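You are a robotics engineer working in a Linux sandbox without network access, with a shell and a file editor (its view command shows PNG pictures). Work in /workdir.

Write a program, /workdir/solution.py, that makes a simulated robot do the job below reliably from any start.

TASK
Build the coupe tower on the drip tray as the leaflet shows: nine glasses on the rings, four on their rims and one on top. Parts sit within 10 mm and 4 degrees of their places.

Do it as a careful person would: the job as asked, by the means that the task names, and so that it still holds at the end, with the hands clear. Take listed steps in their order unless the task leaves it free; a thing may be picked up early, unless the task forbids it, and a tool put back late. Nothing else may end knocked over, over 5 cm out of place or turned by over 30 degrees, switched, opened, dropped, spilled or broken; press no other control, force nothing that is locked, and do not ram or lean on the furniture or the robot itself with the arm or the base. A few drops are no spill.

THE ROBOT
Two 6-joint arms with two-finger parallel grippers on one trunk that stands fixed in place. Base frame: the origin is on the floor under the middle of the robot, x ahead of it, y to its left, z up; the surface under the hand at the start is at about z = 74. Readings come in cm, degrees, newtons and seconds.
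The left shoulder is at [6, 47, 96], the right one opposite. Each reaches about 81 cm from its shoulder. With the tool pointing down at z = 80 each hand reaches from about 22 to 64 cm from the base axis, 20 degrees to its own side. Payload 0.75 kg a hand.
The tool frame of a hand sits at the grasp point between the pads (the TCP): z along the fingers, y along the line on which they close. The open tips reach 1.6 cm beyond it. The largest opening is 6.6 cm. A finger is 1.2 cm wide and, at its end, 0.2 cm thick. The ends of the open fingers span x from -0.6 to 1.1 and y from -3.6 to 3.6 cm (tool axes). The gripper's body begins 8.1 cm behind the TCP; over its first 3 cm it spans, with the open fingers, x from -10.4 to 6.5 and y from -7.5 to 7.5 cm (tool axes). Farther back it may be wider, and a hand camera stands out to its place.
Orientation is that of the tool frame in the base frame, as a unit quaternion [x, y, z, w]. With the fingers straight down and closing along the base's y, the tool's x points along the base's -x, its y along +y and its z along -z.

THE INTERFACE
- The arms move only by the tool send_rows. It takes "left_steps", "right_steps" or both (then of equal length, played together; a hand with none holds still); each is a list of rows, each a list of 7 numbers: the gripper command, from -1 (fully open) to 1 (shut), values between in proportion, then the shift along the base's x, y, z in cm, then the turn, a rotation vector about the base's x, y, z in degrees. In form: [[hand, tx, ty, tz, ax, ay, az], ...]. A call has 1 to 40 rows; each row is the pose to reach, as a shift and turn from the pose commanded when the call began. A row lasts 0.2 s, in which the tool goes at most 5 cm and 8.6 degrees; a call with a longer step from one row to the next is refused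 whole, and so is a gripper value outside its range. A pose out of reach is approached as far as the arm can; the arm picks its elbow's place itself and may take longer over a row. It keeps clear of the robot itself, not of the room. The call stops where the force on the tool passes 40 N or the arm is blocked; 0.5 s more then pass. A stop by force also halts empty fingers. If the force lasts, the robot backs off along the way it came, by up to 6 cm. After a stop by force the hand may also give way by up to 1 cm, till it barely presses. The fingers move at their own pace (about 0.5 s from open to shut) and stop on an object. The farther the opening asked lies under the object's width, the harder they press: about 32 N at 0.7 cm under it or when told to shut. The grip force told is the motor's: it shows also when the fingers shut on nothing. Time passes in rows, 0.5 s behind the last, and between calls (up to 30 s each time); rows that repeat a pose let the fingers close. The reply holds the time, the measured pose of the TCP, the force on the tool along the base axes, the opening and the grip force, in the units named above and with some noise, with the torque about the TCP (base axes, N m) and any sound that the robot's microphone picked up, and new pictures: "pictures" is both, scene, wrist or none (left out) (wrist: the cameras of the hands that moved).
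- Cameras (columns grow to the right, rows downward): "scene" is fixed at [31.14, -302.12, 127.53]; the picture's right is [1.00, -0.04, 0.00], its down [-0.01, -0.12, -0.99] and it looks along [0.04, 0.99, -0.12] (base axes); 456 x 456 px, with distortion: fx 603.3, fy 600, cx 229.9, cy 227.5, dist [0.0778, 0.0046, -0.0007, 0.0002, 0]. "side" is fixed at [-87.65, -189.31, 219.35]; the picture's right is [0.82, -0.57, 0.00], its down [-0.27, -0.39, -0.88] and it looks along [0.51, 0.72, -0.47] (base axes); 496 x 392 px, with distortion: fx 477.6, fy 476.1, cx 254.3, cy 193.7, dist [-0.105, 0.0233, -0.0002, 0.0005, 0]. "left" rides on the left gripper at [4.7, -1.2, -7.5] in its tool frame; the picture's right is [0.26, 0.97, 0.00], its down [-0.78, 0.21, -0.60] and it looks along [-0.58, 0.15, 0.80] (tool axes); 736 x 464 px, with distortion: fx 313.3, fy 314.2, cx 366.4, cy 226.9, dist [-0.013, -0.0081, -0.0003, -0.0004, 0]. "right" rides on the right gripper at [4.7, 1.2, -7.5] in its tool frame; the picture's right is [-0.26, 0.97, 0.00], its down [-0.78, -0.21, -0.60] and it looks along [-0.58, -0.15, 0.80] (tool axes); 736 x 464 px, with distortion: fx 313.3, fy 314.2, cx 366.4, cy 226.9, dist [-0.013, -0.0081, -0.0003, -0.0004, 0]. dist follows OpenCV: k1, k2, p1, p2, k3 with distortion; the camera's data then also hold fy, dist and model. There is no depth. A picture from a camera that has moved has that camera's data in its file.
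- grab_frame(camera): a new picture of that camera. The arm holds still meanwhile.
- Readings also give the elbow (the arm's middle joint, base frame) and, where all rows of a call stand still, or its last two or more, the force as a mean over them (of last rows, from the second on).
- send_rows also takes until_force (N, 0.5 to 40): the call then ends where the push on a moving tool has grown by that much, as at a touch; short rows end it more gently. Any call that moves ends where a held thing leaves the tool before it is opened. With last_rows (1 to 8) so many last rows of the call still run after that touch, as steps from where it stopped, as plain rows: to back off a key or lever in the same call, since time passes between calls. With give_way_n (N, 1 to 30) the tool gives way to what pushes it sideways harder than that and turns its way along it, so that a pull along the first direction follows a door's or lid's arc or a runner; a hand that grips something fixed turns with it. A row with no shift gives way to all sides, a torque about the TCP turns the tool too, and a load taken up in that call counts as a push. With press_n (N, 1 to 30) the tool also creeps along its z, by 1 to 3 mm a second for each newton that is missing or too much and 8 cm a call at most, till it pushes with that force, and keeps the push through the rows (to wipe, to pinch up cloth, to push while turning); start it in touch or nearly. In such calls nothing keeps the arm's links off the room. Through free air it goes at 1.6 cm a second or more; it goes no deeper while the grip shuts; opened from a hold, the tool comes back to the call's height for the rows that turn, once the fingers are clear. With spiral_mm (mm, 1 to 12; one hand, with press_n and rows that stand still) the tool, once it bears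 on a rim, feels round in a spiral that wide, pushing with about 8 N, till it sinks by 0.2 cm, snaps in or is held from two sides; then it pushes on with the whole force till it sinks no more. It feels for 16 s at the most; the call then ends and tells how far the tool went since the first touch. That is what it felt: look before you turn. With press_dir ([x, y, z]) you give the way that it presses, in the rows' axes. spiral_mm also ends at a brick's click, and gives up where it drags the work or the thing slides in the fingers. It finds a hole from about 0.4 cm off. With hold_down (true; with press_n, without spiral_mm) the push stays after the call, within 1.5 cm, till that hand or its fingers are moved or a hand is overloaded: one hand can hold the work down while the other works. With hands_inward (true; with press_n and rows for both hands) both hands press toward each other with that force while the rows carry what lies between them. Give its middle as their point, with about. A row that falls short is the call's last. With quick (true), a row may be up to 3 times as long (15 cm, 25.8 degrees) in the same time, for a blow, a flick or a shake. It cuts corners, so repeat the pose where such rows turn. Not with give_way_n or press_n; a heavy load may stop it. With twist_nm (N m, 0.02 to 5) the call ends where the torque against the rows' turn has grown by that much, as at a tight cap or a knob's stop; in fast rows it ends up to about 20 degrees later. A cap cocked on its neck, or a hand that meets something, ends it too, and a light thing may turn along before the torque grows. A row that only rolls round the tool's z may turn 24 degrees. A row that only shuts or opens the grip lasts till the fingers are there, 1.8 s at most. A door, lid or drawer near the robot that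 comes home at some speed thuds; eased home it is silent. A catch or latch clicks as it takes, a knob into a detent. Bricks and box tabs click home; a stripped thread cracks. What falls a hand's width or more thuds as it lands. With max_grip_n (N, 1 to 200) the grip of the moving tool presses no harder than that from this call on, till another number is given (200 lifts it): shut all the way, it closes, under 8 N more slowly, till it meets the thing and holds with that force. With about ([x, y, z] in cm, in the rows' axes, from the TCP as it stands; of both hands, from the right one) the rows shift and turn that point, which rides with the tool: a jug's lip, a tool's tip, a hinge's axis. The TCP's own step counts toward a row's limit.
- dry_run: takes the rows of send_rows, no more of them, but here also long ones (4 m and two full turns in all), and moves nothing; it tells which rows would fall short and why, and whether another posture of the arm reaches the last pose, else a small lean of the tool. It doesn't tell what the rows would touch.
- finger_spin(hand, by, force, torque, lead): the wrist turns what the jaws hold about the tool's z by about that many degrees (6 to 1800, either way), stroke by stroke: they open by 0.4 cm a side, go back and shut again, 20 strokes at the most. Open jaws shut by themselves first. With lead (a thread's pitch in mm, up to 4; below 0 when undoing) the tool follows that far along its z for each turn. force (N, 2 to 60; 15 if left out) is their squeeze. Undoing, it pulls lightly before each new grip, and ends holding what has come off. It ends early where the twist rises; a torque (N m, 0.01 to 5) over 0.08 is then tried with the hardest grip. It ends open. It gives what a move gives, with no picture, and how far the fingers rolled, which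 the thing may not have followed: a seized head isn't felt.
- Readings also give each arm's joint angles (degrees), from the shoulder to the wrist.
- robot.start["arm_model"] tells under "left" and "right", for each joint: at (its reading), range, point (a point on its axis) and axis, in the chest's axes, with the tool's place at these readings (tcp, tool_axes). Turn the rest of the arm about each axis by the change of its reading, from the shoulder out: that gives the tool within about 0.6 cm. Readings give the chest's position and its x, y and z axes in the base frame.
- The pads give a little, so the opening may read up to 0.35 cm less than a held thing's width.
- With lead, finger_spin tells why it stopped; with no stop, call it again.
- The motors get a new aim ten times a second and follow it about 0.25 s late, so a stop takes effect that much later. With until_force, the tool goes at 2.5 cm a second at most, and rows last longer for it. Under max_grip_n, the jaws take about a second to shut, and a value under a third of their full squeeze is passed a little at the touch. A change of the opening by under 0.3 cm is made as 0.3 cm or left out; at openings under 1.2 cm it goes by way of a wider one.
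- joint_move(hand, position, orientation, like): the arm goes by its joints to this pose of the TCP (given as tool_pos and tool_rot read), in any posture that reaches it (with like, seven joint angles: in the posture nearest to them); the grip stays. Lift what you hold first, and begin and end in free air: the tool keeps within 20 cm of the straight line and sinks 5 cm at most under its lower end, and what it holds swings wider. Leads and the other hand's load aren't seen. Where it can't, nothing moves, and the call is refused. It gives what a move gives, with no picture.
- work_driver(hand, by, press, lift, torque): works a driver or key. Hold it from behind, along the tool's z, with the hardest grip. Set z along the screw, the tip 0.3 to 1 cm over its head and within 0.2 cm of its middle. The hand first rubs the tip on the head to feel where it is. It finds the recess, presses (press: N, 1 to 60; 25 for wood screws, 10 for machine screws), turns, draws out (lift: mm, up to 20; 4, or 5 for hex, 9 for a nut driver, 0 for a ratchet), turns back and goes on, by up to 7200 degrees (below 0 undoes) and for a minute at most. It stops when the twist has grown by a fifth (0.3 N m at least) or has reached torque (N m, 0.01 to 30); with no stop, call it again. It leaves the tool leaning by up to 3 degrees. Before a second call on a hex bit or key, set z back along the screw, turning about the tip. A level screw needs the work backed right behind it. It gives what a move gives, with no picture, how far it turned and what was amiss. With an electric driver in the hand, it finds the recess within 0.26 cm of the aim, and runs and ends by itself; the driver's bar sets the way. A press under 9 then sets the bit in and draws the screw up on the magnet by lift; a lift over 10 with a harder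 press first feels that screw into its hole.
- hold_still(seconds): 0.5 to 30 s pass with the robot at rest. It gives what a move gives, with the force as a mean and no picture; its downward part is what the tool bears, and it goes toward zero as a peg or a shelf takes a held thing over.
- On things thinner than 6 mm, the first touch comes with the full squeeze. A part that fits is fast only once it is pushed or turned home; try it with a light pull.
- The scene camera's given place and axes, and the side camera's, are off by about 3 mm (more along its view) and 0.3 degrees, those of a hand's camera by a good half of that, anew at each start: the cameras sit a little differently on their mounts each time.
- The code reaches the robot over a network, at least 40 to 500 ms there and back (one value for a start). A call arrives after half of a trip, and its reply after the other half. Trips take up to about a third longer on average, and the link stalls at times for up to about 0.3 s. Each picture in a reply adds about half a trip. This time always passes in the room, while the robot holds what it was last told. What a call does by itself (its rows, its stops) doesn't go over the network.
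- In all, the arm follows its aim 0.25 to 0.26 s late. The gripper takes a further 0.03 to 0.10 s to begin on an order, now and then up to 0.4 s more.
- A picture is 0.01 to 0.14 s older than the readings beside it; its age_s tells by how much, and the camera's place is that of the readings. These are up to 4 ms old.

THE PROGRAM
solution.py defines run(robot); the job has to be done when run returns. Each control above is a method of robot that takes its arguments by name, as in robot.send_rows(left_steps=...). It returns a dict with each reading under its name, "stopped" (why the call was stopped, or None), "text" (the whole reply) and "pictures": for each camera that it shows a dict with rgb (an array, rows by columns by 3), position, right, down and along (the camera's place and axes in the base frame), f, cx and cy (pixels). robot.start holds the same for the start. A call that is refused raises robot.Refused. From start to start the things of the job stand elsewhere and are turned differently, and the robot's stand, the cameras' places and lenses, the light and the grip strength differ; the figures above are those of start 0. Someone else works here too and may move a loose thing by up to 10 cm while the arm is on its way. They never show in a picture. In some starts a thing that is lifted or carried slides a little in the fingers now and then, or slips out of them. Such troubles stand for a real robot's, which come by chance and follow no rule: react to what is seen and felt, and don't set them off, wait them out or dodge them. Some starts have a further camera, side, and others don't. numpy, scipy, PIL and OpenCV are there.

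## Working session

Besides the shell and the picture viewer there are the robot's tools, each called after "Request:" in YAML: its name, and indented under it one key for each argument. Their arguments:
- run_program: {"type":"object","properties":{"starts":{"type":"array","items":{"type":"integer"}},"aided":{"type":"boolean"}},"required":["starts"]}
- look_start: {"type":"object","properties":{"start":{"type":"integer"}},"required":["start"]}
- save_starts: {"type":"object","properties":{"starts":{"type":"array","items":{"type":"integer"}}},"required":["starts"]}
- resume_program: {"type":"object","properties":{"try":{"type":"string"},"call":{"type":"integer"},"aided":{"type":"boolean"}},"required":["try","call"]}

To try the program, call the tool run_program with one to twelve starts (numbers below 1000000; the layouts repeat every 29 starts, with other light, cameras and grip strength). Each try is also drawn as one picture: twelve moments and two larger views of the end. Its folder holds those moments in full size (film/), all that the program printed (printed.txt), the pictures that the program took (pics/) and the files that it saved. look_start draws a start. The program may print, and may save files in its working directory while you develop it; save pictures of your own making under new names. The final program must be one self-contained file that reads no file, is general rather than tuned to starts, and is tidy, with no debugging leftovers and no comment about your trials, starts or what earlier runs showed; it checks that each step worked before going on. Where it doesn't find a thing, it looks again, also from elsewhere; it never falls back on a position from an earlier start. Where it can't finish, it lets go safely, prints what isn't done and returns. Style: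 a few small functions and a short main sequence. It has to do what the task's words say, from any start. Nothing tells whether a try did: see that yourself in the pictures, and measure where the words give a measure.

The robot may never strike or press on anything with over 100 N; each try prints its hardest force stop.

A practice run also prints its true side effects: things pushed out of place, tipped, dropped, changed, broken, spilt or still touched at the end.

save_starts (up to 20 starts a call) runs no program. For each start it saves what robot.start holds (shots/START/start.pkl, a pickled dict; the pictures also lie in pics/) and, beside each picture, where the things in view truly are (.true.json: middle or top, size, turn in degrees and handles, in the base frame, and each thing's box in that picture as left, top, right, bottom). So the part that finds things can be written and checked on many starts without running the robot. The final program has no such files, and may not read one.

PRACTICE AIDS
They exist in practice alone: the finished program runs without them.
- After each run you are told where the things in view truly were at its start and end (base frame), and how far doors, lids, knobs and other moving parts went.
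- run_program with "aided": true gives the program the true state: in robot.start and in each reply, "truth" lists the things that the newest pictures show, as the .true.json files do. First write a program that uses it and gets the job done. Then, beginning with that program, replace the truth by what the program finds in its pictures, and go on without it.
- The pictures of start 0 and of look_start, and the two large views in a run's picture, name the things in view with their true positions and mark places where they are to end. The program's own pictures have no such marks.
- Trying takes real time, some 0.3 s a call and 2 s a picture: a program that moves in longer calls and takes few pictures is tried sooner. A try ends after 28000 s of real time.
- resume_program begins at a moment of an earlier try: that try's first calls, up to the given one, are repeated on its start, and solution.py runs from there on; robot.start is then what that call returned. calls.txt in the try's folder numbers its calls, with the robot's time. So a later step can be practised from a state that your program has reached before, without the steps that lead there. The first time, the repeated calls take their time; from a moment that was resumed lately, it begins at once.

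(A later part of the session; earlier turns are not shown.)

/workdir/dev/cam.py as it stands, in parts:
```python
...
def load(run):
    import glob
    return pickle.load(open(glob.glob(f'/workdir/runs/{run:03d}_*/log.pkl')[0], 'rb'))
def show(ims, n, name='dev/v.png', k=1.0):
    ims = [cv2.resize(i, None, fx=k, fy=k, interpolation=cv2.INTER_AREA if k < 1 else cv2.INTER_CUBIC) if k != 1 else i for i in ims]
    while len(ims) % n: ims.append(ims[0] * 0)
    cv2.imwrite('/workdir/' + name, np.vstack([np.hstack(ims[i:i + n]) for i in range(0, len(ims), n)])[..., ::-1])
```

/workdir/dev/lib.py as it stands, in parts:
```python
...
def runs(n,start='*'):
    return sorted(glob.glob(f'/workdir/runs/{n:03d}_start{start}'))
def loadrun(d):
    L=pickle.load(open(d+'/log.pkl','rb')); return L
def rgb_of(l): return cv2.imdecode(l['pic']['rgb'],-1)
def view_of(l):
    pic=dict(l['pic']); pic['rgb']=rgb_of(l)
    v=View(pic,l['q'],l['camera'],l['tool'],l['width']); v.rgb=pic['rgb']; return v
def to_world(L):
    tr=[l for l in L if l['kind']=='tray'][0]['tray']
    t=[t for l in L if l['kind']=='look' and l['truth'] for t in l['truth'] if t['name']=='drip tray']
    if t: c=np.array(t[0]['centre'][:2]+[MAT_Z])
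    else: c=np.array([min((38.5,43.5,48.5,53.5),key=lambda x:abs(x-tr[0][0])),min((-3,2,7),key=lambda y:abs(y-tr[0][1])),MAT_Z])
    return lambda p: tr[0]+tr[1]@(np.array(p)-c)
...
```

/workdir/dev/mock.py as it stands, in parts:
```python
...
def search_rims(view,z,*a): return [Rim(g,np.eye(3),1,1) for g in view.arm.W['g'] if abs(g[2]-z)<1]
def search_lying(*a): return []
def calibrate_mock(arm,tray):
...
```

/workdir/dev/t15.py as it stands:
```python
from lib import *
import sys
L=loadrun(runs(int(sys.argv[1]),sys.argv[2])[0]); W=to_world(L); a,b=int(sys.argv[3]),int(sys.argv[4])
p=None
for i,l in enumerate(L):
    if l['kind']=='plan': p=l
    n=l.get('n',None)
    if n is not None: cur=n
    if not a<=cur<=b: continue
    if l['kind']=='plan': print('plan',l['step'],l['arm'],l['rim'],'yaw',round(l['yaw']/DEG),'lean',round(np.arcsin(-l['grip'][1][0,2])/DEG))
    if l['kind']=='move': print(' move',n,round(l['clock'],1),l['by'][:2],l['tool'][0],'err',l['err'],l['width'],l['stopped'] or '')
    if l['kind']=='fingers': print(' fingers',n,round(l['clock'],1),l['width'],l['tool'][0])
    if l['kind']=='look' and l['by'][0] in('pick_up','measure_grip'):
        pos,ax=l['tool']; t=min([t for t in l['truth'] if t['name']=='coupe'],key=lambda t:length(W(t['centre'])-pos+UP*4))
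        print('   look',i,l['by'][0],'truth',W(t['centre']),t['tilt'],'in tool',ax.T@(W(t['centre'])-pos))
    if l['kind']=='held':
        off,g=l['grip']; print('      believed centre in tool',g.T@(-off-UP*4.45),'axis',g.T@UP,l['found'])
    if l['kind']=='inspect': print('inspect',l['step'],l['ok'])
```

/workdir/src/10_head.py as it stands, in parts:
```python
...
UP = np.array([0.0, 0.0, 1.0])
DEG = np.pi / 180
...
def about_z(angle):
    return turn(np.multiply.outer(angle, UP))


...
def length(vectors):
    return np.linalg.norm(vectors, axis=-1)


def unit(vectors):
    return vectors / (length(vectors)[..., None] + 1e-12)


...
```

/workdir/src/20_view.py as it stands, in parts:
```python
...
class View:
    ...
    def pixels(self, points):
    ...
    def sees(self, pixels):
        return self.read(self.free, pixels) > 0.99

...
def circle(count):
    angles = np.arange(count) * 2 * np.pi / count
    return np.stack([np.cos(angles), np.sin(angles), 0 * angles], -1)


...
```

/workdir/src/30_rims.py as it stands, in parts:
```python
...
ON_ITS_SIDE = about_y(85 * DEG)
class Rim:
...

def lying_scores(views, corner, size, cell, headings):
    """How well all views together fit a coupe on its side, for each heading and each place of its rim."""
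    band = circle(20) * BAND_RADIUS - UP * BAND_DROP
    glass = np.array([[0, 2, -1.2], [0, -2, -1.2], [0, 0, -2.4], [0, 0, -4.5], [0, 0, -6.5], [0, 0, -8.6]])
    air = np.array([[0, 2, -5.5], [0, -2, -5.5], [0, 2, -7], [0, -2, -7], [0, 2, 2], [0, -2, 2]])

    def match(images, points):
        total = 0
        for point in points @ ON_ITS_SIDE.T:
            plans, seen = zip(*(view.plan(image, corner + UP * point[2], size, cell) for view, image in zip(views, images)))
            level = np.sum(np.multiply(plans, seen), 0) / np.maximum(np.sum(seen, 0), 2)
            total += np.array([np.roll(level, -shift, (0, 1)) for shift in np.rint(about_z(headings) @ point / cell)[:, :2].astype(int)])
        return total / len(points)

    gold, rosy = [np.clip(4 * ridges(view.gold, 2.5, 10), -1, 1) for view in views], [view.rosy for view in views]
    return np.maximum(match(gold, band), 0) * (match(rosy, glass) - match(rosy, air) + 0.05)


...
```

Request:
run_program:
  starts: [3,14,26]
  aided: true

```text
start 3: the program ran to its end; ended at 1925 s after 1283 calls; force stops 1, the hardest at 47 N; side effects: none; picture: runs/016_start3/film.png
truly, at the start (base frame, cm): coupe middle [24.6, 19.8, 78.4], turned 74.0 degrees; coupe middle [35.8, 20.5, 78.4], turned 69.0 degrees; coupe middle [47.8, 17.0, 78.4], turned 89.0 degrees; coupe middle [46.0, 38.8, 78.4], turned 3.0 degrees; coupe middle [48.1, 26.9, 78.4], turned 80.0 degrees; coupe middle [60.4, 31.6, 78.4], turned 78.0 degrees; coupe middle [32.3, 34.0, 78.4], turned 117.0 degrees; coupe middle [25.2, -21.8, 78.4], turned 72.0 degrees; coupe middle [35.3, -22.5, 78.4], turned 92.0 degrees; coupe middle [46.1, -26.1, 78.4], turned -70.0 degrees; coupe middle [30.7, -31.7, 78.4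], turned 90.0 degrees; coupe middle [40.9, -41.8, 78.4], turned 6.0 degrees; coupe middle [65.3, -34.5, 78.4], turned 116.0 degrees; coupe middle [29.7, -45.1, 78.4], turned 45.0 degrees; drip tray middle [38.5, -3.0, 74.8], turned -90.0 degrees; tower leaflet middle [65.8, -2.6, 87.3], turned -97.0 degrees
truly, at the end (base frame, cm): coupe middle [38.7, -3.0, 78.9], turned -6.0 degrees; coupe middle [38.8, 5.0, 78.9], turned 48.0 degrees; coupe middle [46.3, 4.7, 78.9], turned 60.0 degrees; coupe middle [34.7, 0.9, 87.8], turned -44.0 degrees; coupe middle [30.6, 5.0, 78.9], turned 66.0 degrees; coupe middle [30.7, -3.0, 78.9], turned 136.0 degrees; coupe middle [42.5, 1.0, 87.8], turned 43.0 degrees; coupe middle [46.4, -10.8, 78.9], turned -168.0 degrees; coupe middle [46.4, -3.1, 78.9], turned 130.0 degrees; coupe middle [38.8, -10.9, 78.9], turned -49.0 degrees; coupe middle [30.4, -10.5, 78.9], turned 109.0 degrees; coupe middle [34.6, -6.9, 87.8], turned 48.0 degrees; coupe middle [42.7, -6.9, 87.8], turned 20.0 degrees; coupe middle [38.4, -3.1, 96.7], turned 153.0 degrees; absinthe glass middle [37.9, -58.0, 79.0], turned 88.0 degrees; absinthe glass middle [26.7, -57.5, 79.0], turned 90.0 degrees
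survey 12 views 14 spare
Trying again: a coupe is not where it was.
survey 12 views 14 spare
slid 270 [ 0.43 -0.46  0.51]
slid 303 [0.07 0.19 0.3 ]
slid 531 [0.39 0.04 0.02]
   dropped [([34.0, -32.3, 77.3], 85)]
survey 12 views 1 spare ('lying', [29.7, -35.5, 77.5], 1.0)
rights right [ 29.7 -35.5  77.5] [ 53. -64. -23.] lean 44 cost 0 call 595
   righted True width 0.38 [([49.8, -40.5, 78.4], 0)]
survey 12 views 1 spare
   dropped [([44.5, -38.8, 78.4], 0)]
survey 12 views 1 spare
   dropped [([44.8, -34.8, 77.3], 85)]
survey 36 views 1 spare ('lying', [44.0, -39.9, 77.7], 1.0)
rights right [ 44.  -39.9  77.7] [ 84.   6. -17.] lean -44 cost 0 call 800
Trying again: the right arm stopped: stopped in row 7 (right hand): the force on the tool passed its limit at 47 N (the readings are from after the stop); the commanded pose is now the measured one.
   righted False width 2.33 [([44.8, -34.8, 77.3], 85)]
survey 36 views 1 spare ('lying', [44.0, -39.9, 77.6], 1.0)
rights right [ 44.  -39.9  77.6] [ 84.   6. -17.] lean -44 cost 0 call 886
   righted True width 0.4 [([27.7, -31.1, 78.4], 0)]
survey 12 views 1 spare
   dropped [([33.6, -36.2, 78.4], 0)]
survey 12 views 1 spare
   dropped [([36.1, -35.5, 77.3], 85)]
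survey 72 views 1 spare ('lying', [39.3, -36.0, 77.8], 0.66)
rights right [ 39.3 -36.   77.8] [  0.  84. 158.] lean 58 cost 1 call 1165
   righted True width 0.4 [([49.1, -24.6, 78.4], 0)]
survey 12 views 1 spare
slid 1240 [0.26 0.22 0.47]
nudge 13 [ 0.29  0.44 -0.24]
SCORE 14 worst 0.45 tilt 0 tray [38.5, -3.0, 74.8]

start 14: the program ran to its end; ended at 1404 s after 1102 calls; force stops 0; side effects: none; picture: runs/016_start14/film.png
truly, at the start (base frame, cm): coupe middle [23.1, 20.6, 78.4], turned 85.0 degrees; coupe middle [39.3, 20.3, 78.4], turned 90.0 degrees; coupe middle [58.3, 31.1, 78.4], turned 164.0 degrees; coupe middle [30.4, 32.5, 78.4], turned 73.0 degrees; coupe middle [42.6, 29.6, 78.4], turned 89.0 degrees; coupe middle [48.9, 19.8, 78.4], turned 180.0 degrees; coupe middle [42.7, 40.4, 78.4], turned -57.0 degrees; coupe middle [23.7, -17.3, 78.4], turned 94.0 degrees; coupe middle [35.4, -16.7, 78.4], turned 84.0 degrees; coupe middle [51.6, -35.6, 78.4], turned -13.0 degrees; coupe middle [31.5, -26.8, 78.4], turned 89.0 degrees; coupe middle [41.3, -26.7, 78.4], turned 90.0 degrees; coupe middle [50.0, -16.3, 78.4], turned 1.0 degrees; coupe middle [38.6, -39.9, 78.4], turned 126.0 degrees; drip tray middle [38.5, 2.0, 74.8], turned -90.0 degrees; tower leaflet middle [66.9, 2.0, 87.3], turned -90.0 degrees
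truly, at the end (base frame, cm): coupe middle [46.4, 9.8, 78.9], turned 19.0 degrees; coupe middle [46.5, 2.1, 78.9], turned 36.0 degrees; coupe middle [34.7, 6.1, 87.8], turned -157.0 degrees; coupe middle [42.5, 6.0, 87.8], turned 23.0 degrees; coupe middle [30.5, 9.8, 78.9], turned 50.0 degrees; coupe middle [38.5, 9.8, 78.9], turned -169.0 degrees; coupe middle [37.9, 30.0, 77.3], turned -96.0 degrees; coupe middle [38.4, -6.0, 78.9], turned 148.0 degrees; coupe middle [38.5, 2.0, 78.9], turned 121.0 degrees; coupe middle [42.6, -2.1, 87.8], turned 7.0 degrees; coupe middle [30.6, -6.1, 78.9], turned 106.0 degrees; coupe middle [30.6, 2.0, 78.9], turned 127.0 degrees; coupe middle [46.6, -6.1, 78.9], turned 18.0 degrees; coupe middle [34.6, -2.0, 87.8], turned -172.0 degrees; absinthe glass middle [36.2, -52.5, 79.0], turned 90.0 degrees; absinthe glass middle [26.7, -52.5, 79.0], turned 90.0 degrees
survey 12 views 14 spare
Trying again: a coupe is not where it was.
survey 12 views 14 spare
slid 408 [0.1  0.26 0.38]
   dropped [([30.7, 37.6, 77.3], 85)]
survey 72 views 1 spare ('lying', [36.8, 39.9, 77.6], 1.0)
rights left [36.8 39.9 77.6] [-33.  77. -27.] lean -44 cost 0 call 722
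   righted True width 0.39 [([43.9, 26.0, 78.4], 0)]
survey 12 views 1 spare
   dropped [([37.9, 30.0, 77.3], 85)]
survey 72 views 0 spare
survey 72 views 0 spare
Not done no coupe can be brought to the next place
SCORE 14 worst 10.51 tilt 85 tray [38.5, 2.0, 74.8]

start 26: the program ran to its end; ended at 1224 s after 1029 calls; force stops 0; side effects: none; picture: runs/016_start26/film.png
truly, at the start (base frame, cm): coupe middle [35.5, 21.6, 78.4], turned 89.0 degrees; coupe middle [68.1, 37.3, 78.4], turned -179.0 degrees; coupe middle [47.8, 21.1, 78.4], turned 102.0 degrees; coupe middle [35.0, 30.7, 78.4], turned 92.0 degrees; coupe middle [46.3, 30.7, 78.4], turned 90.0 degrees; coupe middle [57.3, 34.6, 78.4], turned 86.0 degrees; coupe middle [46.5, 41.0, 78.4], turned -59.0 degrees; coupe middle [30.7, -18.9, 78.4], turned 76.0 degrees; coupe middle [43.6, -17.0, 78.4], turned 71.0 degrees; coupe middle [56.5, -29.7, 78.4], turned 34.0 degrees; coupe middle [45.0, -30.1, 78.4], turned -102.0 degrees; coupe middle [33.9, -37.6, 78.4], turned -149.0 degrees; coupe middle [55.9, -17.7, 78.4], turned -171.0 degrees; coupe middle [49.8, -47.0, 78.4], turned -92.0 degrees; drip tray middle [43.5, 2.0, 74.8], turned -90.0 degrees; tower leaflet middle [72.8, 1.9, 87.3], turned -88.0 degrees
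truly, at the end (base frame, cm): coupe middle [51.4, 9.9, 78.9], turned 60.0 degrees; coupe middle [43.4, 9.8, 78.9], turned -127.0 degrees; coupe middle [51.6, 1.8, 78.9], turned 27.0 degrees; coupe middle [35.6, 9.8, 78.9], turned 66.0 degrees; coupe middle [47.4, 5.9, 87.8], turned 18.0 degrees; coupe middle [39.9, 5.8, 87.8], turned 100.0 degrees; coupe middle [47.5, 36.6, 77.3], turned 97.0 degrees; coupe middle [43.5, -6.0, 78.9], turned 87.0 degrees; coupe middle [51.4, -5.9, 78.9], turned 120.0 degrees; coupe middle [35.8, 2.0, 78.9], turned 51.0 degrees; coupe middle [35.5, -6.0, 78.9], turned -75.0 degrees; coupe middle [47.7, -2.0, 87.8], turned -58.0 degrees; coupe middle [43.6, 1.8, 78.9], turned -136.0 degrees; coupe middle [39.7, -2.0, 87.8], turned -27.0 degrees; absinthe glass middle [41.2, -52.5, 79.0], turned 90.0 degrees; absinthe glass middle [31.7, -52.5, 79.0], turned 90.0 degrees
survey 12 views 14 spare
slid 96 [ 0.11 -0.25  0.42]
slid 360 [0.46 0.09 0.1 ]
slid 457 [ 0.11 -0.35  0.42]
   dropped [([42.6, 34.8, 78.4], 0)]
survey 12 views 1 spare
   dropped [([43.4, 33.0, 77.3], 85)]
survey 12 views 1 spare ('lying', [39.6, 33.5, 77.5], 1.0)
rights left [39.6 33.5 77.5] [ -4. -84.  -8.] lean 44 cost 0 call 599
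slid 618 [ 0.18 -0.11  0.37]
   righted True width 0.35 [([30.2, 24.5, 78.4], 0)]
survey 12 views 1 spare
   dropped [([42.3, 38.9, 78.4], 0)]
survey 12 views 1 spare
   dropped [([47.5, 36.6, 77.3], 85)]
survey 72 views 0 spare
survey 72 views 0 spare
Not done no coupe can be brought to the next place
SCORE 14 worst 10.33 tilt 85 tray [43.5, 2.0, 74.8]
```

```bash
cd /workdir
cd dev; python3 t15.py 16 3 799 806; python3 - <<'EOF'
from lib import *
L=loadrun(runs(16,3)[0])
for i,l in enumerate(L):
    if l['kind']=='move' and 798<=l['n']<=806 or l['kind']=='move' and 885<=l['n']<=892: print(l['n'],l['by'],'q0',l['q0']/DEG,'target',l['path'][-1]/DEG,'q',l['q']/DEG,len(l['path']))
EOF
sed -n '800,806p' ../runs/016_start3/calls.txt | cut -c1-200
```

```text
 move 800 1197.3 ['park', 'survey'] [ 35.71 -39.61 108.66] err [-0.   -0.07 -0.08] 2.33 
plan 13 right [ 43.95 -39.91  77.67] yaw -17 lean -44
 fingers 801 1208.7 2.33 [ 35.76 -39.66 109.03]
 move 802 1212.9 ['pick_up', 'bring'] [ 36.31 -46.72  94.62] err [ 0.15 -0.04 -0.13] 2.33 
 move 804 1216.2 ['line', 'pick_up'] [ 40.28 -46.74  87.53] err [ 0.68 -0.71  2.85] 2.33 
 fingers 805 1217.6 2.33 [ 40.29 -46.74  87.52]
 move 806 1219.1 ['line', 'let_go'] [ 39.69 -47.53  87.8 ] err [-0.01 -0.08 -0.09] 2.33 
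798 ['look_at', 'survey', 'survey'] q0 [ 29.55 -35.06 118.85   1.45  93.76   2.6 ] target [21.08  1.89 93.09  1.79 83.41  2.07] q [20.4   2.14 94.05  2.07 82.94  1.39] 1
800 ['park', 'survey', 'survey'] q0 [20.4   2.14 94.05  2.07 82.94  1.39] target [15. -2. 88.  0. 85.  0.] q [14.79 -1.84 87.97  0.15 85.17 -0.08] 1
802 ['pick_up', 'bring', '_run'] q0 [14.8  -2.1  87.56 -0.04 85.29 -0.08] target [-35.22  11.03 129.62  77.22  69.62 -39.3 ] q [-35.1   11.84 128.99  76.9   69.9  -39.3 ] 1
804 ['line', 'pick_up', 'bring'] q0 [-35.1   11.84 128.99  76.9   69.9  -39.3 ] target [-29.64  35.15 125.92  90.27  64.07 -60.65] q [-30.52  30.47 125.59  89.66  65.48 -59.07] 6
806 ['line', 'let_go', 'bring'] q0 [-30.51  30.5  125.57  89.67  65.47 -59.08] target [-32.44  29.59 125.84  87.67  66.29 -58.43] q [-32.51  29.58 126.07  88.04  65.97 -58.84] 1
886 ['park', 'survey', 'survey'] q0 [21.01  2.62 93.56  1.99 82.61  1.77] target [15. -2. 88.  0. 85.  0.] q [14.82 -1.39 87.31  0.07 85.74  0.07] 1
888 ['pick_up', 'bring', '_run'] q0 [14.73 -1.7  87.06  0.12 85.72 -0.02] target [-35.26  11.07 129.66  77.28  69.65 -39.38] q [-35.31  11.16 129.51  76.72  69.44 -39.13] 1
889 ['line', 'pick_up', 'bring'] q0 [-35.31  11.16 129.51  76.72  69.44 -39.13] target [-29.62  35.33 125.87  90.4   64.11 -60.79] q [-29.58  35.31 125.89  90.65  64.43 -61.04] 6
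891 ['line', 'pick_up', 'bring'] q0 [-29.58  35.31 125.89  90.65  64.43 -61.04] target [-20.61  40.33 123.82 101.36  61.76 -64.86] q [-20.88  40.61 123.24 100.87  61.59 -64.23] 3
800 1197.3 s send_rows
801 1208.7 s send_rows
802 1212.9 s send_rows
803 1215.2 s send_rows
804 1216.2 s joint_move
805 1217.6 s send_rows
806 1219.1 s send_rows
```

```bash
cd /workdir/dev; cat > t24.py <<'EOF'
# lying search on the logged survey rounds
from lib import *
import sys
def rounds(L):
    cur=[]
    for l in L:
        if l['kind']=='look' and ('survey' in l['by'] or '<listcomp>' in l['by']): cur.append(l)
        if l['kind']=='survey':
            for a,b in((0,12),(12,36),(36,72)):
                if cur[a:b]: yield cur[a:b]
            cur=[]
if __name__=='__main__':
  for r,s in ((16,14),(16,26),(16,3),(15,10)):
    L=loadrun(runs(r,s)[0]); W=to_world(L); tray=[l for l in L if l['kind']=='tray'][0]['tray'][0]; last=None; k=0
    for R_ in rounds(L):
        T=[t for l in R_ for t in l['truth'] or [] if t['name']=='coupe' and t['tilt']>45]
        if not T: continue
        k=k+1 if T[0]['centre']==last else 0; last=T[0]['centre']
        if k>2: continue
        V=[view_of(l) for l in R_]; c=W(T[0]['centre'])
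        cell,H=0.3,np.arange(0,360,6)*DEG; corner=np.array([tray[0]-30,tray[1]-57,77.7]); S=lying_scores(V,corner,(220,380),cell,H); m=S.max(0)
        pk=sorted(np.argwhere(m==ndimage.maximum_filter(m,15)),key=lambda p:-m[tuple(p)])[:3]; out=[]
        for i,j in pk:
            h=H[S[:,i,j].argmax()]; mid=corner+[i*cell,j*cell,0]; ax=about_z(h)@ON_ITS_SIDE; d=length((mid-4.45*ax[:,2]-c)[:2])
            angs=[np.arcsin(unit(v.position-mid)@ax[:,2])/DEG for v in V if v.sees(v.pixels(mid+circle(20)*3.6@ax.T)).mean()>0.6 and length(v.position-mid)<48]
            out.append(f"{m[i,j]:.2f} d{d:.1f} h{h/DEG:.0f}"+(f" angs {max(angs,default=-99):.0f}" if d<2 else ''))
        print(r,s,len(V),c[:2],' | '.join(out),flush=True)
EOF
OMP_NUM_THREADS=2 python3 t24.py
```

```text
16 14 12 [32.64 38.28] 0.51 d0.2 h24 angs 2 | 0.20 d37.1 h354 | 0.16 d39.9 h354
16 14 24 [32.64 38.28] 0.41 d0.2 h24 angs -3 | 0.18 d36.2 h180 | 0.18 d39.3 h0
16 14 36 [32.64 38.28] 0.43 d0.2 h24 angs 22 | 0.10 d58.9 h174 | 0.09 d40.8 h354
16 14 12 [39.57 30.44] 0.52 d0.1 h336 angs -3 | 0.26 d27.4 h354 | 0.20 d30.3 h354
16 14 24 [39.57 30.44] 0.39 d0.1 h336 angs -10 | 0.21 d29.4 h180 | 0.18 d29.7 h0
16 14 36 [39.57 30.44] 0.39 d0.1 h336 angs 0 | 0.10 d48.6 h174 | 0.08 d31.1 h348
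16 26 12 [43.8 33.3] 0.51 d0.3 h174 angs 29 | 0.15 d30.8 h0 | 0.15 d33.3 h0
16 26 12 [47.85 36.95] 0.43 d0.2 h12 angs -13 | 0.16 d33.2 h6 | 0.15 d32.8 h132
16 26 24 [47.85 36.95] 0.34 d0.2 h12 angs -1 | 0.16 d37.0 h180 | 0.13 d41.9 h180
16 26 36 [47.85 36.95] 0.36 d0.2 h12 angs 9 | 0.11 d84.3 h342 | 0.10 d78.9 h186
16 3 12 [ 32.93 -32.69] 0.62 d0.2 h222 angs 25 | 0.19 d33.6 h0 | 0.19 d30.2 h0
16 3 12 [ 43.63 -35.59] 0.55 d0.2 h276 angs 6 | 0.22 d34.2 h0 | 0.21 d30.3 h0
16 3 24 [ 43.63 -35.59] 0.44 d0.2 h276 angs 17 | 0.17 d30.4 h354 | 0.17 d34.3 h174
16 3 12 [ 43.63 -35.59] 0.55 d0.2 h276 angs 6 | 0.21 d33.6 h0 | 0.19 d30.3 h0
16 3 12 [ 34.91 -35.97] 0.65 d0.1 h0 angs 2 | 0.20 d35.8 h0 | 0.17 d25.8 h324
16 3 24 [ 34.91 -35.97] 0.41 d0.1 h0 angs -10 | 0.20 d32.5 h354 | 0.14 d32.5 h174
16 3 36 [ 34.91 -35.97] 0.49 d0.1 h0 angs 20 | 0.08 d23.5 h186 | 0.07 d35.6 h6
15 10 12 [34.06 25.32] 0.34 d0.3 h66 angs 17 | 0.15 d57.6 h324 | 0.14 d36.3 h318
15 10 24 [34.06 25.32] 0.36 d0.1 h66 angs 23 | 0.14 d29.7 h0 | 0.10 d33.2 h0
15 10 36 [34.06 25.32] 0.30 d0.2 h60 angs 40 | 0.07 d70.1 h198 | 0.06 d38.5 h150
```

```bash
cd /workdir/dev; python3 - <<'EOF'
from lib import *
import json
L=loadrun(runs(16,3)[0])
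looks=[l for l in L if l['kind']=='look' and l['arm']=='right' and l['n']>1000]
looks=sorted(looks,key=lambda l:l['camera'][0][1])[:6]
ims=[rgb_of(l) for l in looks[::2]]+[rgb_of([l for l in L if l['kind']=='look' and l['n']>889][0])]
for l in looks[::2]: print(l['camera'][0],[(t['name'],t['centre'],t['size']) for t in l['truth'] if t['name']!='coupe'])
show(ims,2,k=0.9)
names={}
for f in glob.glob('/workdir/shots/3/pics/*.true.json'):
    for t in json.load(open(f))['things']:
        if t['name']!='coupe': names[(t['name'],tuple(t['centre']))]=t.get('size')
print(names)
EOF
```

```text
[ 39.71 -59.29 111.57] [('glass globe', [47.5, -62.5, 80.1], [10.0, 10.0, 12.2]), ('absinthe glass', [37.9, -58.0, 79.0], [5.8, 5.8, 10.1])]
[ 39.99 -51.21 111.52] [('glass globe', [47.5, -62.5, 80.1], [10.0, 10.0, 12.2]), ('absinthe glass', [37.9, -58.0, 79.0], [5.8, 5.8, 10.1])]
[ 26.5  -50.8  111.77] [('absinthe glass', [37.9, -58.0, 79.0], [5.8, 5.8, 10.1]), ('absinthe glass', [26.7, -57.5, 79.0], [5.8, 5.8, 10.1])]
{('drip tray', (38.5, -3.0, 74.8)): [25.0, 25.0, 1.6], ('tower leaflet', (65.8, -2.6, 87.3)): [42.0, 19.3, 26.5]}
```

View /workdir/dev/v.png

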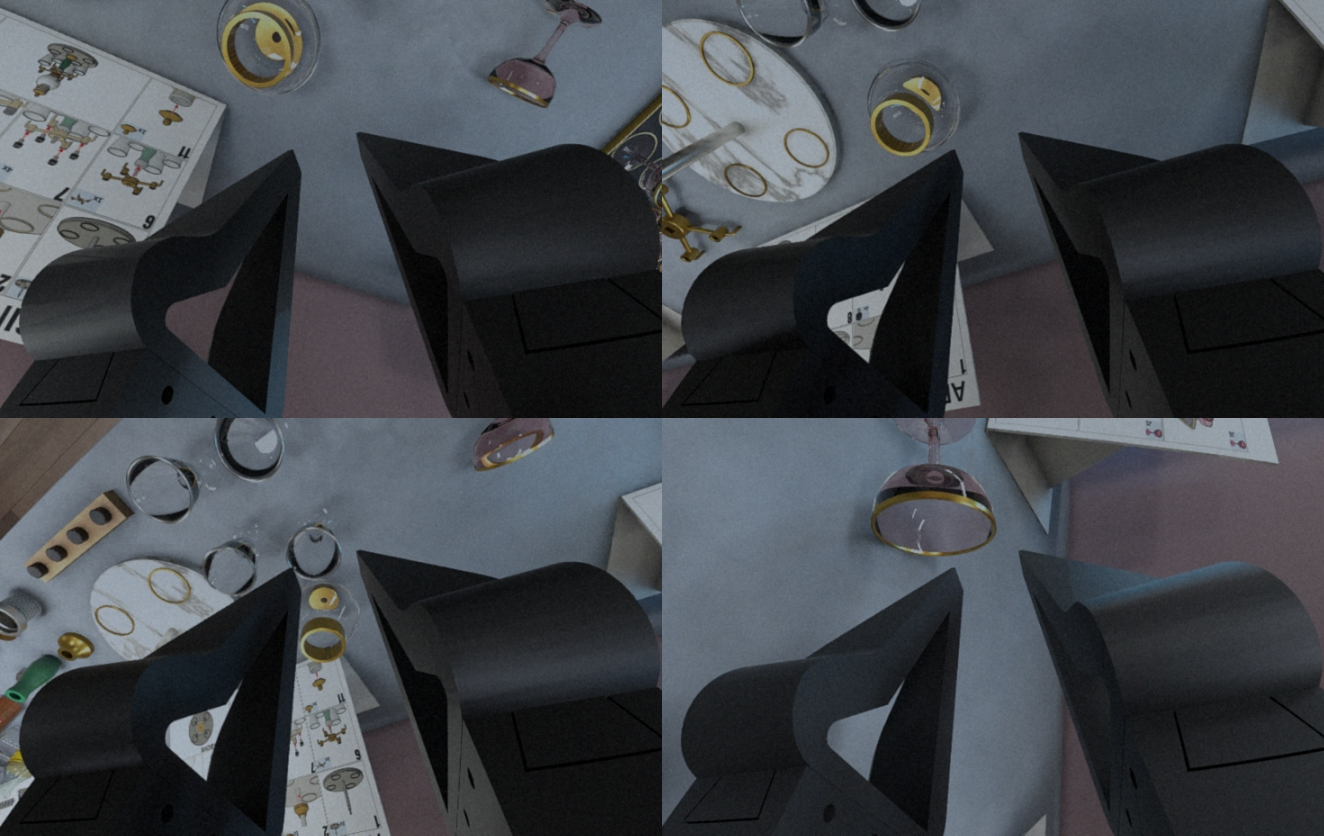

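View /workdir/start0/pics/000_side.png

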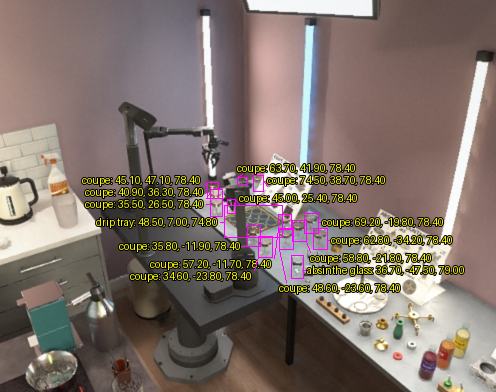

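```bash
cd /workdir/dev; cat > t25.py <<'EOF'
from lib import *
import sys
def desc(off,ax):
    lean=np.arcsin(-ax[0,2])/DEG; g=ax.T
    return f"rim in tool {g@(-off)} axis in tool {g@UP}"
for d in runs(int(sys.argv[1])):
    L=loadrun(d); on=False
    for l in L:
        if l['kind']=='plan':
            lean=np.arcsin(-l['grip'][1][0,2])/DEG; on=abs(lean)>40
            if on: print(d[-8:],'rights' if l.get('rights') else 'stand',l['arm'],round(lean),desc(*l['grip']))
        if on and l['kind']=='held': print('      ',l['found'],desc(*l['grip']))
        if on and l['kind']=='fingers' and l['by'][0]=='pick_up' and l['width']<1: print('       width',l['width'])
EOF
python3 t25.py 16
```

```text
_start14 rights left -44 rim in tool [0.01 3.35 0.7 ] axis in tool [-0.69  0.13 -0.71]
       width 0.39
       True rim in tool [0.56 3.3  0.96] axis in tool [-0.57  0.24 -0.79]
       True rim in tool [0.55 3.3  0.95] axis in tool [-0.57  0.24 -0.79]
       True rim in tool [0.58 3.28 1.  ] axis in tool [-0.56  0.24 -0.79]
       True rim in tool [0.57 3.29 1.01] axis in tool [-0.56  0.25 -0.79]
       True rim in tool [0.57 3.29 1.02] axis in tool [-0.56  0.25 -0.79]
       True rim in tool [0.56 3.29 1.  ] axis in tool [-0.56  0.25 -0.79]
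_start26 rights left 44 rim in tool [0.39 3.35 0.7 ] axis in tool [ 0.69  0.13 -0.71]
       width 0.35
       True rim in tool [-0.09  3.28  1.05] axis in tool [ 0.68  0.15 -0.72]
       True rim in tool [-0.1   3.28  1.06] axis in tool [ 0.68  0.15 -0.72]
       True rim in tool [-0.24  3.27  1.18] axis in tool [ 0.64  0.16 -0.75]
       True rim in tool [-0.24  3.26  1.18] axis in tool [ 0.64  0.16 -0.75]
       True rim in tool [-0.25  3.26  1.18] axis in tool [ 0.64  0.16 -0.75]
       True rim in tool [-0.26  3.26  1.19] axis in tool [ 0.64  0.16 -0.75]
6_start3 rights right 44 rim in tool [ 0.39 -3.35  0.7 ] axis in tool [ 0.69 -0.13 -0.71]
       width 0.38
       True rim in tool [ 0.07 -3.25  0.87] axis in tool [ 0.61 -0.12 -0.78]
       True rim in tool [ 0.08 -3.25  0.87] axis in tool [ 0.61 -0.12 -0.78]
       True rim in tool [ 0.09 -3.24  0.87] axis in tool [ 0.61 -0.12 -0.78]
       True rim in tool [ 0.09 -3.24  0.87] axis in tool [ 0.61 -0.12 -0.78]
       True rim in tool [ 0.09 -3.24  0.87] axis in tool [ 0.61 -0.12 -0.78]
       True rim in tool [ 0.09 -3.25  0.87] axis in tool [ 0.61 -0.12 -0.78]
6_start3 rights right -44 rim in tool [ 0.01 -3.35  0.7 ] axis in tool [-0.69 -0.13 -0.71]
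6_start3 rights right -44 rim in tool [ 0.01 -3.35  0.7 ] axis in tool [-0.69 -0.13 -0.71]
       width 0.4
       True rim in tool [ 0.56 -3.27  1.07] axis in tool [-0.59 -0.21 -0.78]
       True rim in tool [ 0.52 -3.31  1.  ] axis in tool [-0.58 -0.23 -0.78]
       True rim in tool [ 0.54 -3.3   1.01] axis in tool [-0.58 -0.23 -0.78]
       True rim in tool [ 0.55 -3.3   1.02] axis in tool [-0.58 -0.23 -0.78]
       True rim in tool [ 0.55 -3.3   1.02] axis in tool [-0.58 -0.24 -0.78]
       True rim in tool [ 0.54 -3.3   1.02] axis in tool [-0.57 -0.23 -0.78]
6_start3 rights right 58 rim in tool [ 0.6  -3.37  0.65] axis in tool [ 0.85 -0.07 -0.53]
       width 0.4
       True rim in tool [-0.46 -3.3   1.33] axis in tool [ 0.8  -0.14 -0.58]
       True rim in tool [-0.47 -3.29  1.34] axis in tool [ 0.8  -0.14 -0.58]
       True rim in tool [-0.46 -3.31  1.33] axis in tool [ 0.8  -0.15 -0.58]
       True rim in tool [-0.47 -3.31  1.33] axis in tool [ 0.8  -0.15 -0.58]
       True rim in tool [-0.47 -3.31  1.33] axis in tool [ 0.8  -0.15 -0.58]
       True rim in tool [-0.47 -3.31  1.34] axis in tool [ 0.8  -0.15 -0.57]
```

```bash
cd /workdir/dev; cat > t26.py <<'EOF'
from t24 import *
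exec(src[src.index('def lying_scores'):src.index('def search_lying')].replace("return np.maximum(match(gold, band), 0) * (match(rosy, glass) - match(rosy, air) + 0.05)","return np.maximum(match(gold, band), 0), match(rosy, glass), match(rosy, air)"))
F={'prod':lambda g,a,b:g*(a-b+.05),'min':lambda g,a,b:np.minimum(g,a-b),'g*r2':lambda g,a,b:g*np.maximum(a-b,0)**2,'g*r*a':lambda g,a,b:g*(a-b)*a,'min2':lambda g,a,b:np.minimum(1.2*g,a-b)}
res={k:[] for k in F}
for r,s in ((16,14),(16,26),(16,3),(15,10),(15,9),(15,28),(13,13),(13,21)):
    L=loadrun(runs(r,s)[0]); W=to_world(L); tray=[l for l in L if l['kind']=='tray'][0]['tray'][0]; last=None; k=0
    for R_ in rounds(L):
        T=[t for l in R_ for t in l['truth'] or [] if t['name']=='coupe' and t['tilt']>45]
        key=T[0]['centre'] if T else None
        k=k+1 if key==last else 0; last=key
        if k>2: continue
        V=[view_of(l) for l in R_]; c=W(key) if T else np.zeros(3)
        cell,H=0.3,np.arange(0,360,6)*DEG; corner=np.array([tray[0]-30,tray[1]-57,77.7]); parts=lying_scores(V,corner,(220,380),cell,H)
        X=corner[:2]+np.moveaxis(np.mgrid[:220,:380],0,-1)*cell; near=length(X-c[:2])<8; line=f'{r} {s} {len(V)} '
        for n,f in F.items():
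            S=f(*parts); m=S.max(0); t=(m*near).max(); fa=(m*~near).max(); i,j=np.unravel_index((m*near).argmax(),m.shape); h=H[S[:,i,j].argmax()]
            d=length(X[i,j]-4.43*np.array([np.cos(h),np.sin(h)])-c[:2]) if T else 0
            res[n].append((t if T else 9,fa,d)); line+=f' | {n} {t:.2f}/{fa:.2f} d{d:.1f}'
        print(line,flush=True)
for n in F: a=np.array(res[n]); print(n,'true min',a[:,0].min().round(2),'false max',a[:,1].max().round(2),'d',a[:,2].max().round(2))
EOF
OMP_NUM_THREADS=2 python3 t26.py
```

```text
16 14 12  | prod 0.00/0.16 d0.0 | min 0.00/0.33 d0.0 | g*r2 0.00/0.07 d0.0 | g*r*a 0.00/0.12 d0.0 | min2 0.00/0.39 d0.0
16 14 12  | prod 0.00/0.14 d0.0 | min 0.00/0.34 d0.0 | g*r2 0.00/0.06 d0.0 | g*r*a 0.00/0.09 d0.0 | min2 0.00/0.36 d0.0
16 14 12  | prod 0.51/0.20 d0.2 | min 0.65/0.32 d0.2 | g*r2 0.34/0.06 d0.2 | g*r*a 0.34/0.09 d0.2 | min2 0.71/0.33 d0.2
16 14 24  | prod 0.41/0.18 d0.2 | min 0.47/0.40 d0.2 | g*r2 0.32/0.06 d0.2 | g*r*a 0.34/0.12 d0.2 | min2 0.56/0.40 d0.2
16 14 36  | prod 0.43/0.10 d0.2 | min 0.57/0.25 d0.2 | g*r2 0.28/0.04 d0.2 | g*r*a 0.32/0.05 d0.2 | min2 0.69/0.30 d0.2
16 14 12  | prod 0.00/0.22 d0.0 | min 0.00/0.38 d0.0 | g*r2 0.00/0.07 d0.0 | g*r*a 0.00/0.12 d0.0 | min2 0.00/0.38 d0.0
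16 14 12  | prod 0.52/0.26 d0.1 | min 0.62/0.36 d0.2 | g*r2 0.39/0.08 d0.1 | g*r*a 0.41/0.11 d0.1 | min2 0.74/0.36 d0.2
16 14 24  | prod 0.39/0.21 d0.1 | min 0.46/0.37 d0.1 | g*r2 0.29/0.06 d0.1 | g*r*a 0.32/0.11 d0.1 | min2 0.55/0.39 d0.1
16 14 36  | prod 0.39/0.10 d0.1 | min 0.53/0.25 d0.2 | g*r2 0.26/0.04 d0.1 | g*r*a 0.30/0.05 d0.1 | min2 0.63/0.29 d0.2
16 26 12  | prod 0.00/0.16 d0.0 | min 0.00/0.34 d0.0 | g*r2 0.00/0.07 d0.0 | g*r*a 0.00/0.10 d0.0 | min2 0.00/0.37 d0.0
16 26 12  | prod 0.00/0.16 d0.0 | min 0.00/0.35 d0.0 | g*r2 0.00/0.06 d0.0 | g*r*a 0.00/0.10 d0.0 | min2 0.00/0.41 d0.0
16 26 12  | prod 0.51/0.15 d0.3 | min 0.65/0.36 d0.3 | g*r2 0.35/0.06 d0.3 | g*r*a 0.36/0.09 d0.3 | min2 0.74/0.40 d0.3
16 26 12  | prod 0.00/0.17 d0.0 | min 0.00/0.38 d0.0 | g*r2 0.00/0.06 d0.0 | g*r*a 0.00/0.11 d0.0 | min2 0.00/0.41 d0.0
16 26 12  | prod 0.00/0.15 d0.0 | min 0.00/0.34 d0.0 | g*r2 0.00/0.06 d0.0 | g*r*a 0.00/0.09 d0.0 | min2 0.00/0.40 d0.0
16 26 12  | prod 0.43/0.16 d0.2 | min 0.49/0.36 d0.2 | g*r2 0.33/0.05 d0.2 | g*r*a 0.34/0.08 d0.2 | min2 0.58/0.39 d0.2
16 26 24  | prod 0.34/0.16 d0.2 | min 0.50/0.29 d0.2 | g*r2 0.21/0.04 d0.3 | g*r*a 0.23/0.07 d0.2 | min2 0.60/0.33 d0.2
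16 26 36  | prod 0.36/0.11 d0.2 | min 0.51/0.26 d0.2 | g*r2 0.21/0.03 d0.2 | g*r*a 0.26/0.06 d0.2 | min2 0.61/0.26 d0.2
16 3 12  | prod 0.00/0.21 d0.0 | min 0.00/0.41 d0.0 | g*r2 0.00/0.10 d0.0 | g*r*a 0.00/0.15 d0.0 | min2 0.00/0.47 d0.0
16 3 12  | prod 0.00/0.27 d0.0 | min 0.00/0.41 d0.0 | g*r2 0.00/0.09 d0.0 | g*r*a 0.00/0.13 d0.0 | min2 0.00/0.41 d0.0
16 3 12  | prod 0.62/0.19 d0.2 | min 0.73/0.38 d0.2 | g*r2 0.47/0.07 d0.2 | g*r*a 0.51/0.10 d0.2 | min2 0.80/0.45 d0.2
16 3 12  | prod 0.00/0.20 d0.0 | min 0.00/0.41 d0.0 | g*r2 0.00/0.08 d0.0 | g*r*a 0.00/0.11 d0.0 | min2 0.00/0.44 d0.0
16 3 12  | prod 0.00/0.21 d0.0 | min 0.00/0.41 d0.0 | g*r2 0.00/0.07 d0.0 | g*r*a 0.00/0.10 d0.0 | min2 0.00/0.42 d0.0
16 3 12  | prod 0.55/0.22 d0.2 | min 0.59/0.41 d0.2 | g*r2 0.46/0.08 d0.2 | g*r*a 0.49/0.11 d0.2 | min2 0.71/0.44 d0.2
16 3 24  | prod 0.44/0.17 d0.2 | min 0.58/0.31 d0.2 | g*r2 0.29/0.05 d0.2 | g*r*a 0.34/0.11 d0.2 | min2 0.70/0.31 d0.2
16 3 12  | prod 0.55/0.21 d0.2 | min 0.60/0.40 d0.2 | g*r2 0.45/0.07 d0.2 | g*r*a 0.48/0.10 d0.2 | min2 0.72/0.41 d0.2
16 3 12  | prod 0.00/0.21 d0.0 | min 0.00/0.41 d0.0 | g*r2 0.00/0.08 d0.0 | g*r*a 0.00/0.12 d0.0 | min2 0.00/0.44 d0.0
16 3 12  | prod 0.00/0.22 d0.0 | min 0.00/0.43 d0.0 | g*r2 0.00/0.10 d0.0 | g*r*a 0.00/0.12 d0.0 | min2 0.00/0.47 d0.0
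16 3 12  | prod 0.65/0.20 d0.1 | min 0.68/0.38 d0.1 | g*r2 0.55/0.07 d0.1 | g*r*a 0.59/0.10 d0.1 | min2 0.82/0.39 d0.1
16 3 24  | prod 0.41/0.20 d0.1 | min 0.47/0.36 d0.1 | g*r2 0.32/0.06 d0.1 | g*r*a 0.33/0.14 d0.1 | min2 0.56/0.36 d0.1
16 3 36  | prod 0.49/0.08 d0.1 | min 0.63/0.24 d0.1 | g*r2 0.34/0.03 d0.1 | g*r*a 0.42/0.04 d0.1 | min2 0.73/0.26 d0.1
16 3 12  | prod 0.00/0.19 d0.0 | min 0.00/0.38 d0.0 | g*r2 0.00/0.07 d0.0 | g*r*a 0.00/0.10 d0.0 | min2 0.00/0.43 d0.0
15 10 12  | prod 0.00/0.21 d0.0 | min 0.00/0.36 d0.0 | g*r2 0.00/0.11 d0.0 | g*r*a 0.00/0.16 d0.0 | min2 0.00/0.42 d0.0
15 10 12  | prod 0.34/0.15 d0.3 | min 0.54/0.34 d0.3 | g*r2 0.17/0.07 d0.3 | g*r*a 0.21/0.10 d0.3 | min2 0.54/0.35 d0.3
15 10 24  | prod 0.36/0.14 d0.1 | min 0.55/0.28 d0.2 | g*r2 0.23/0.04 d0.1 | g*r*a 0.29/0.05 d0.1 | min2 0.58/0.28 d0.1
15 10 36  | prod 0.30/0.07 d0.2 | min 0.49/0.20 d0.1 | g*r2 0.13/0.02 d0.2 | g*r*a 0.20/0.03 d0.2 | min2 0.51/0.22 d0.2
15 9 12  | prod 0.00/0.25 d0.0 | min 0.00/0.40 d0.0 | g*r2 0.00/0.09 d0.0 | g*r*a 0.00/0.12 d0.0 | min2 0.00/0.46 d0.0
15 9 12  | prod 0.00/0.18 d0.0 | min 0.00/0.35 d0.0 | g*r2 0.00/0.08 d0.0 | g*r*a 0.00/0.08 d0.0 | min2 0.00/0.41 d0.0
15 28 12  | prod 0.00/0.25 d0.0 | min 0.00/0.44 d0.0 | g*r2 0.00/0.09 d0.0 | g*r*a 0.00/0.16 d0.0 | min2 0.00/0.44 d0.0
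15 28 12  | prod 0.00/0.23 d0.0 | min 0.00/0.41 d0.0 | g*r2 0.00/0.09 d0.0 | g*r*a 0.00/0.13 d0.0 | min2 0.00/0.41 d0.0
13 13 12  | prod 0.00/0.21 d0.0 | min 0.00/0.40 d0.0 | g*r2 0.00/0.08 d0.0 | g*r*a 0.00/0.13 d0.0 | min2 0.00/0.42 d0.0
13 21 12  | prod 0.00/0.19 d0.0 | min 0.00/0.37 d0.0 | g*r2 0.00/0.07 d0.0 | g*r*a 0.00/0.10 d0.0 | min2 0.00/0.40 d0.0
prod true min 0.3 false max 0.27 d 0.28
min true min 0.46 false max 0.44 d 0.28
g*r2 true min 0.13 false max 0.11 d 0.28
g*r*a true min 0.2 false max 0.16 d 0.28
min2 true min 0.51 false max 0.47 d 0.28
```

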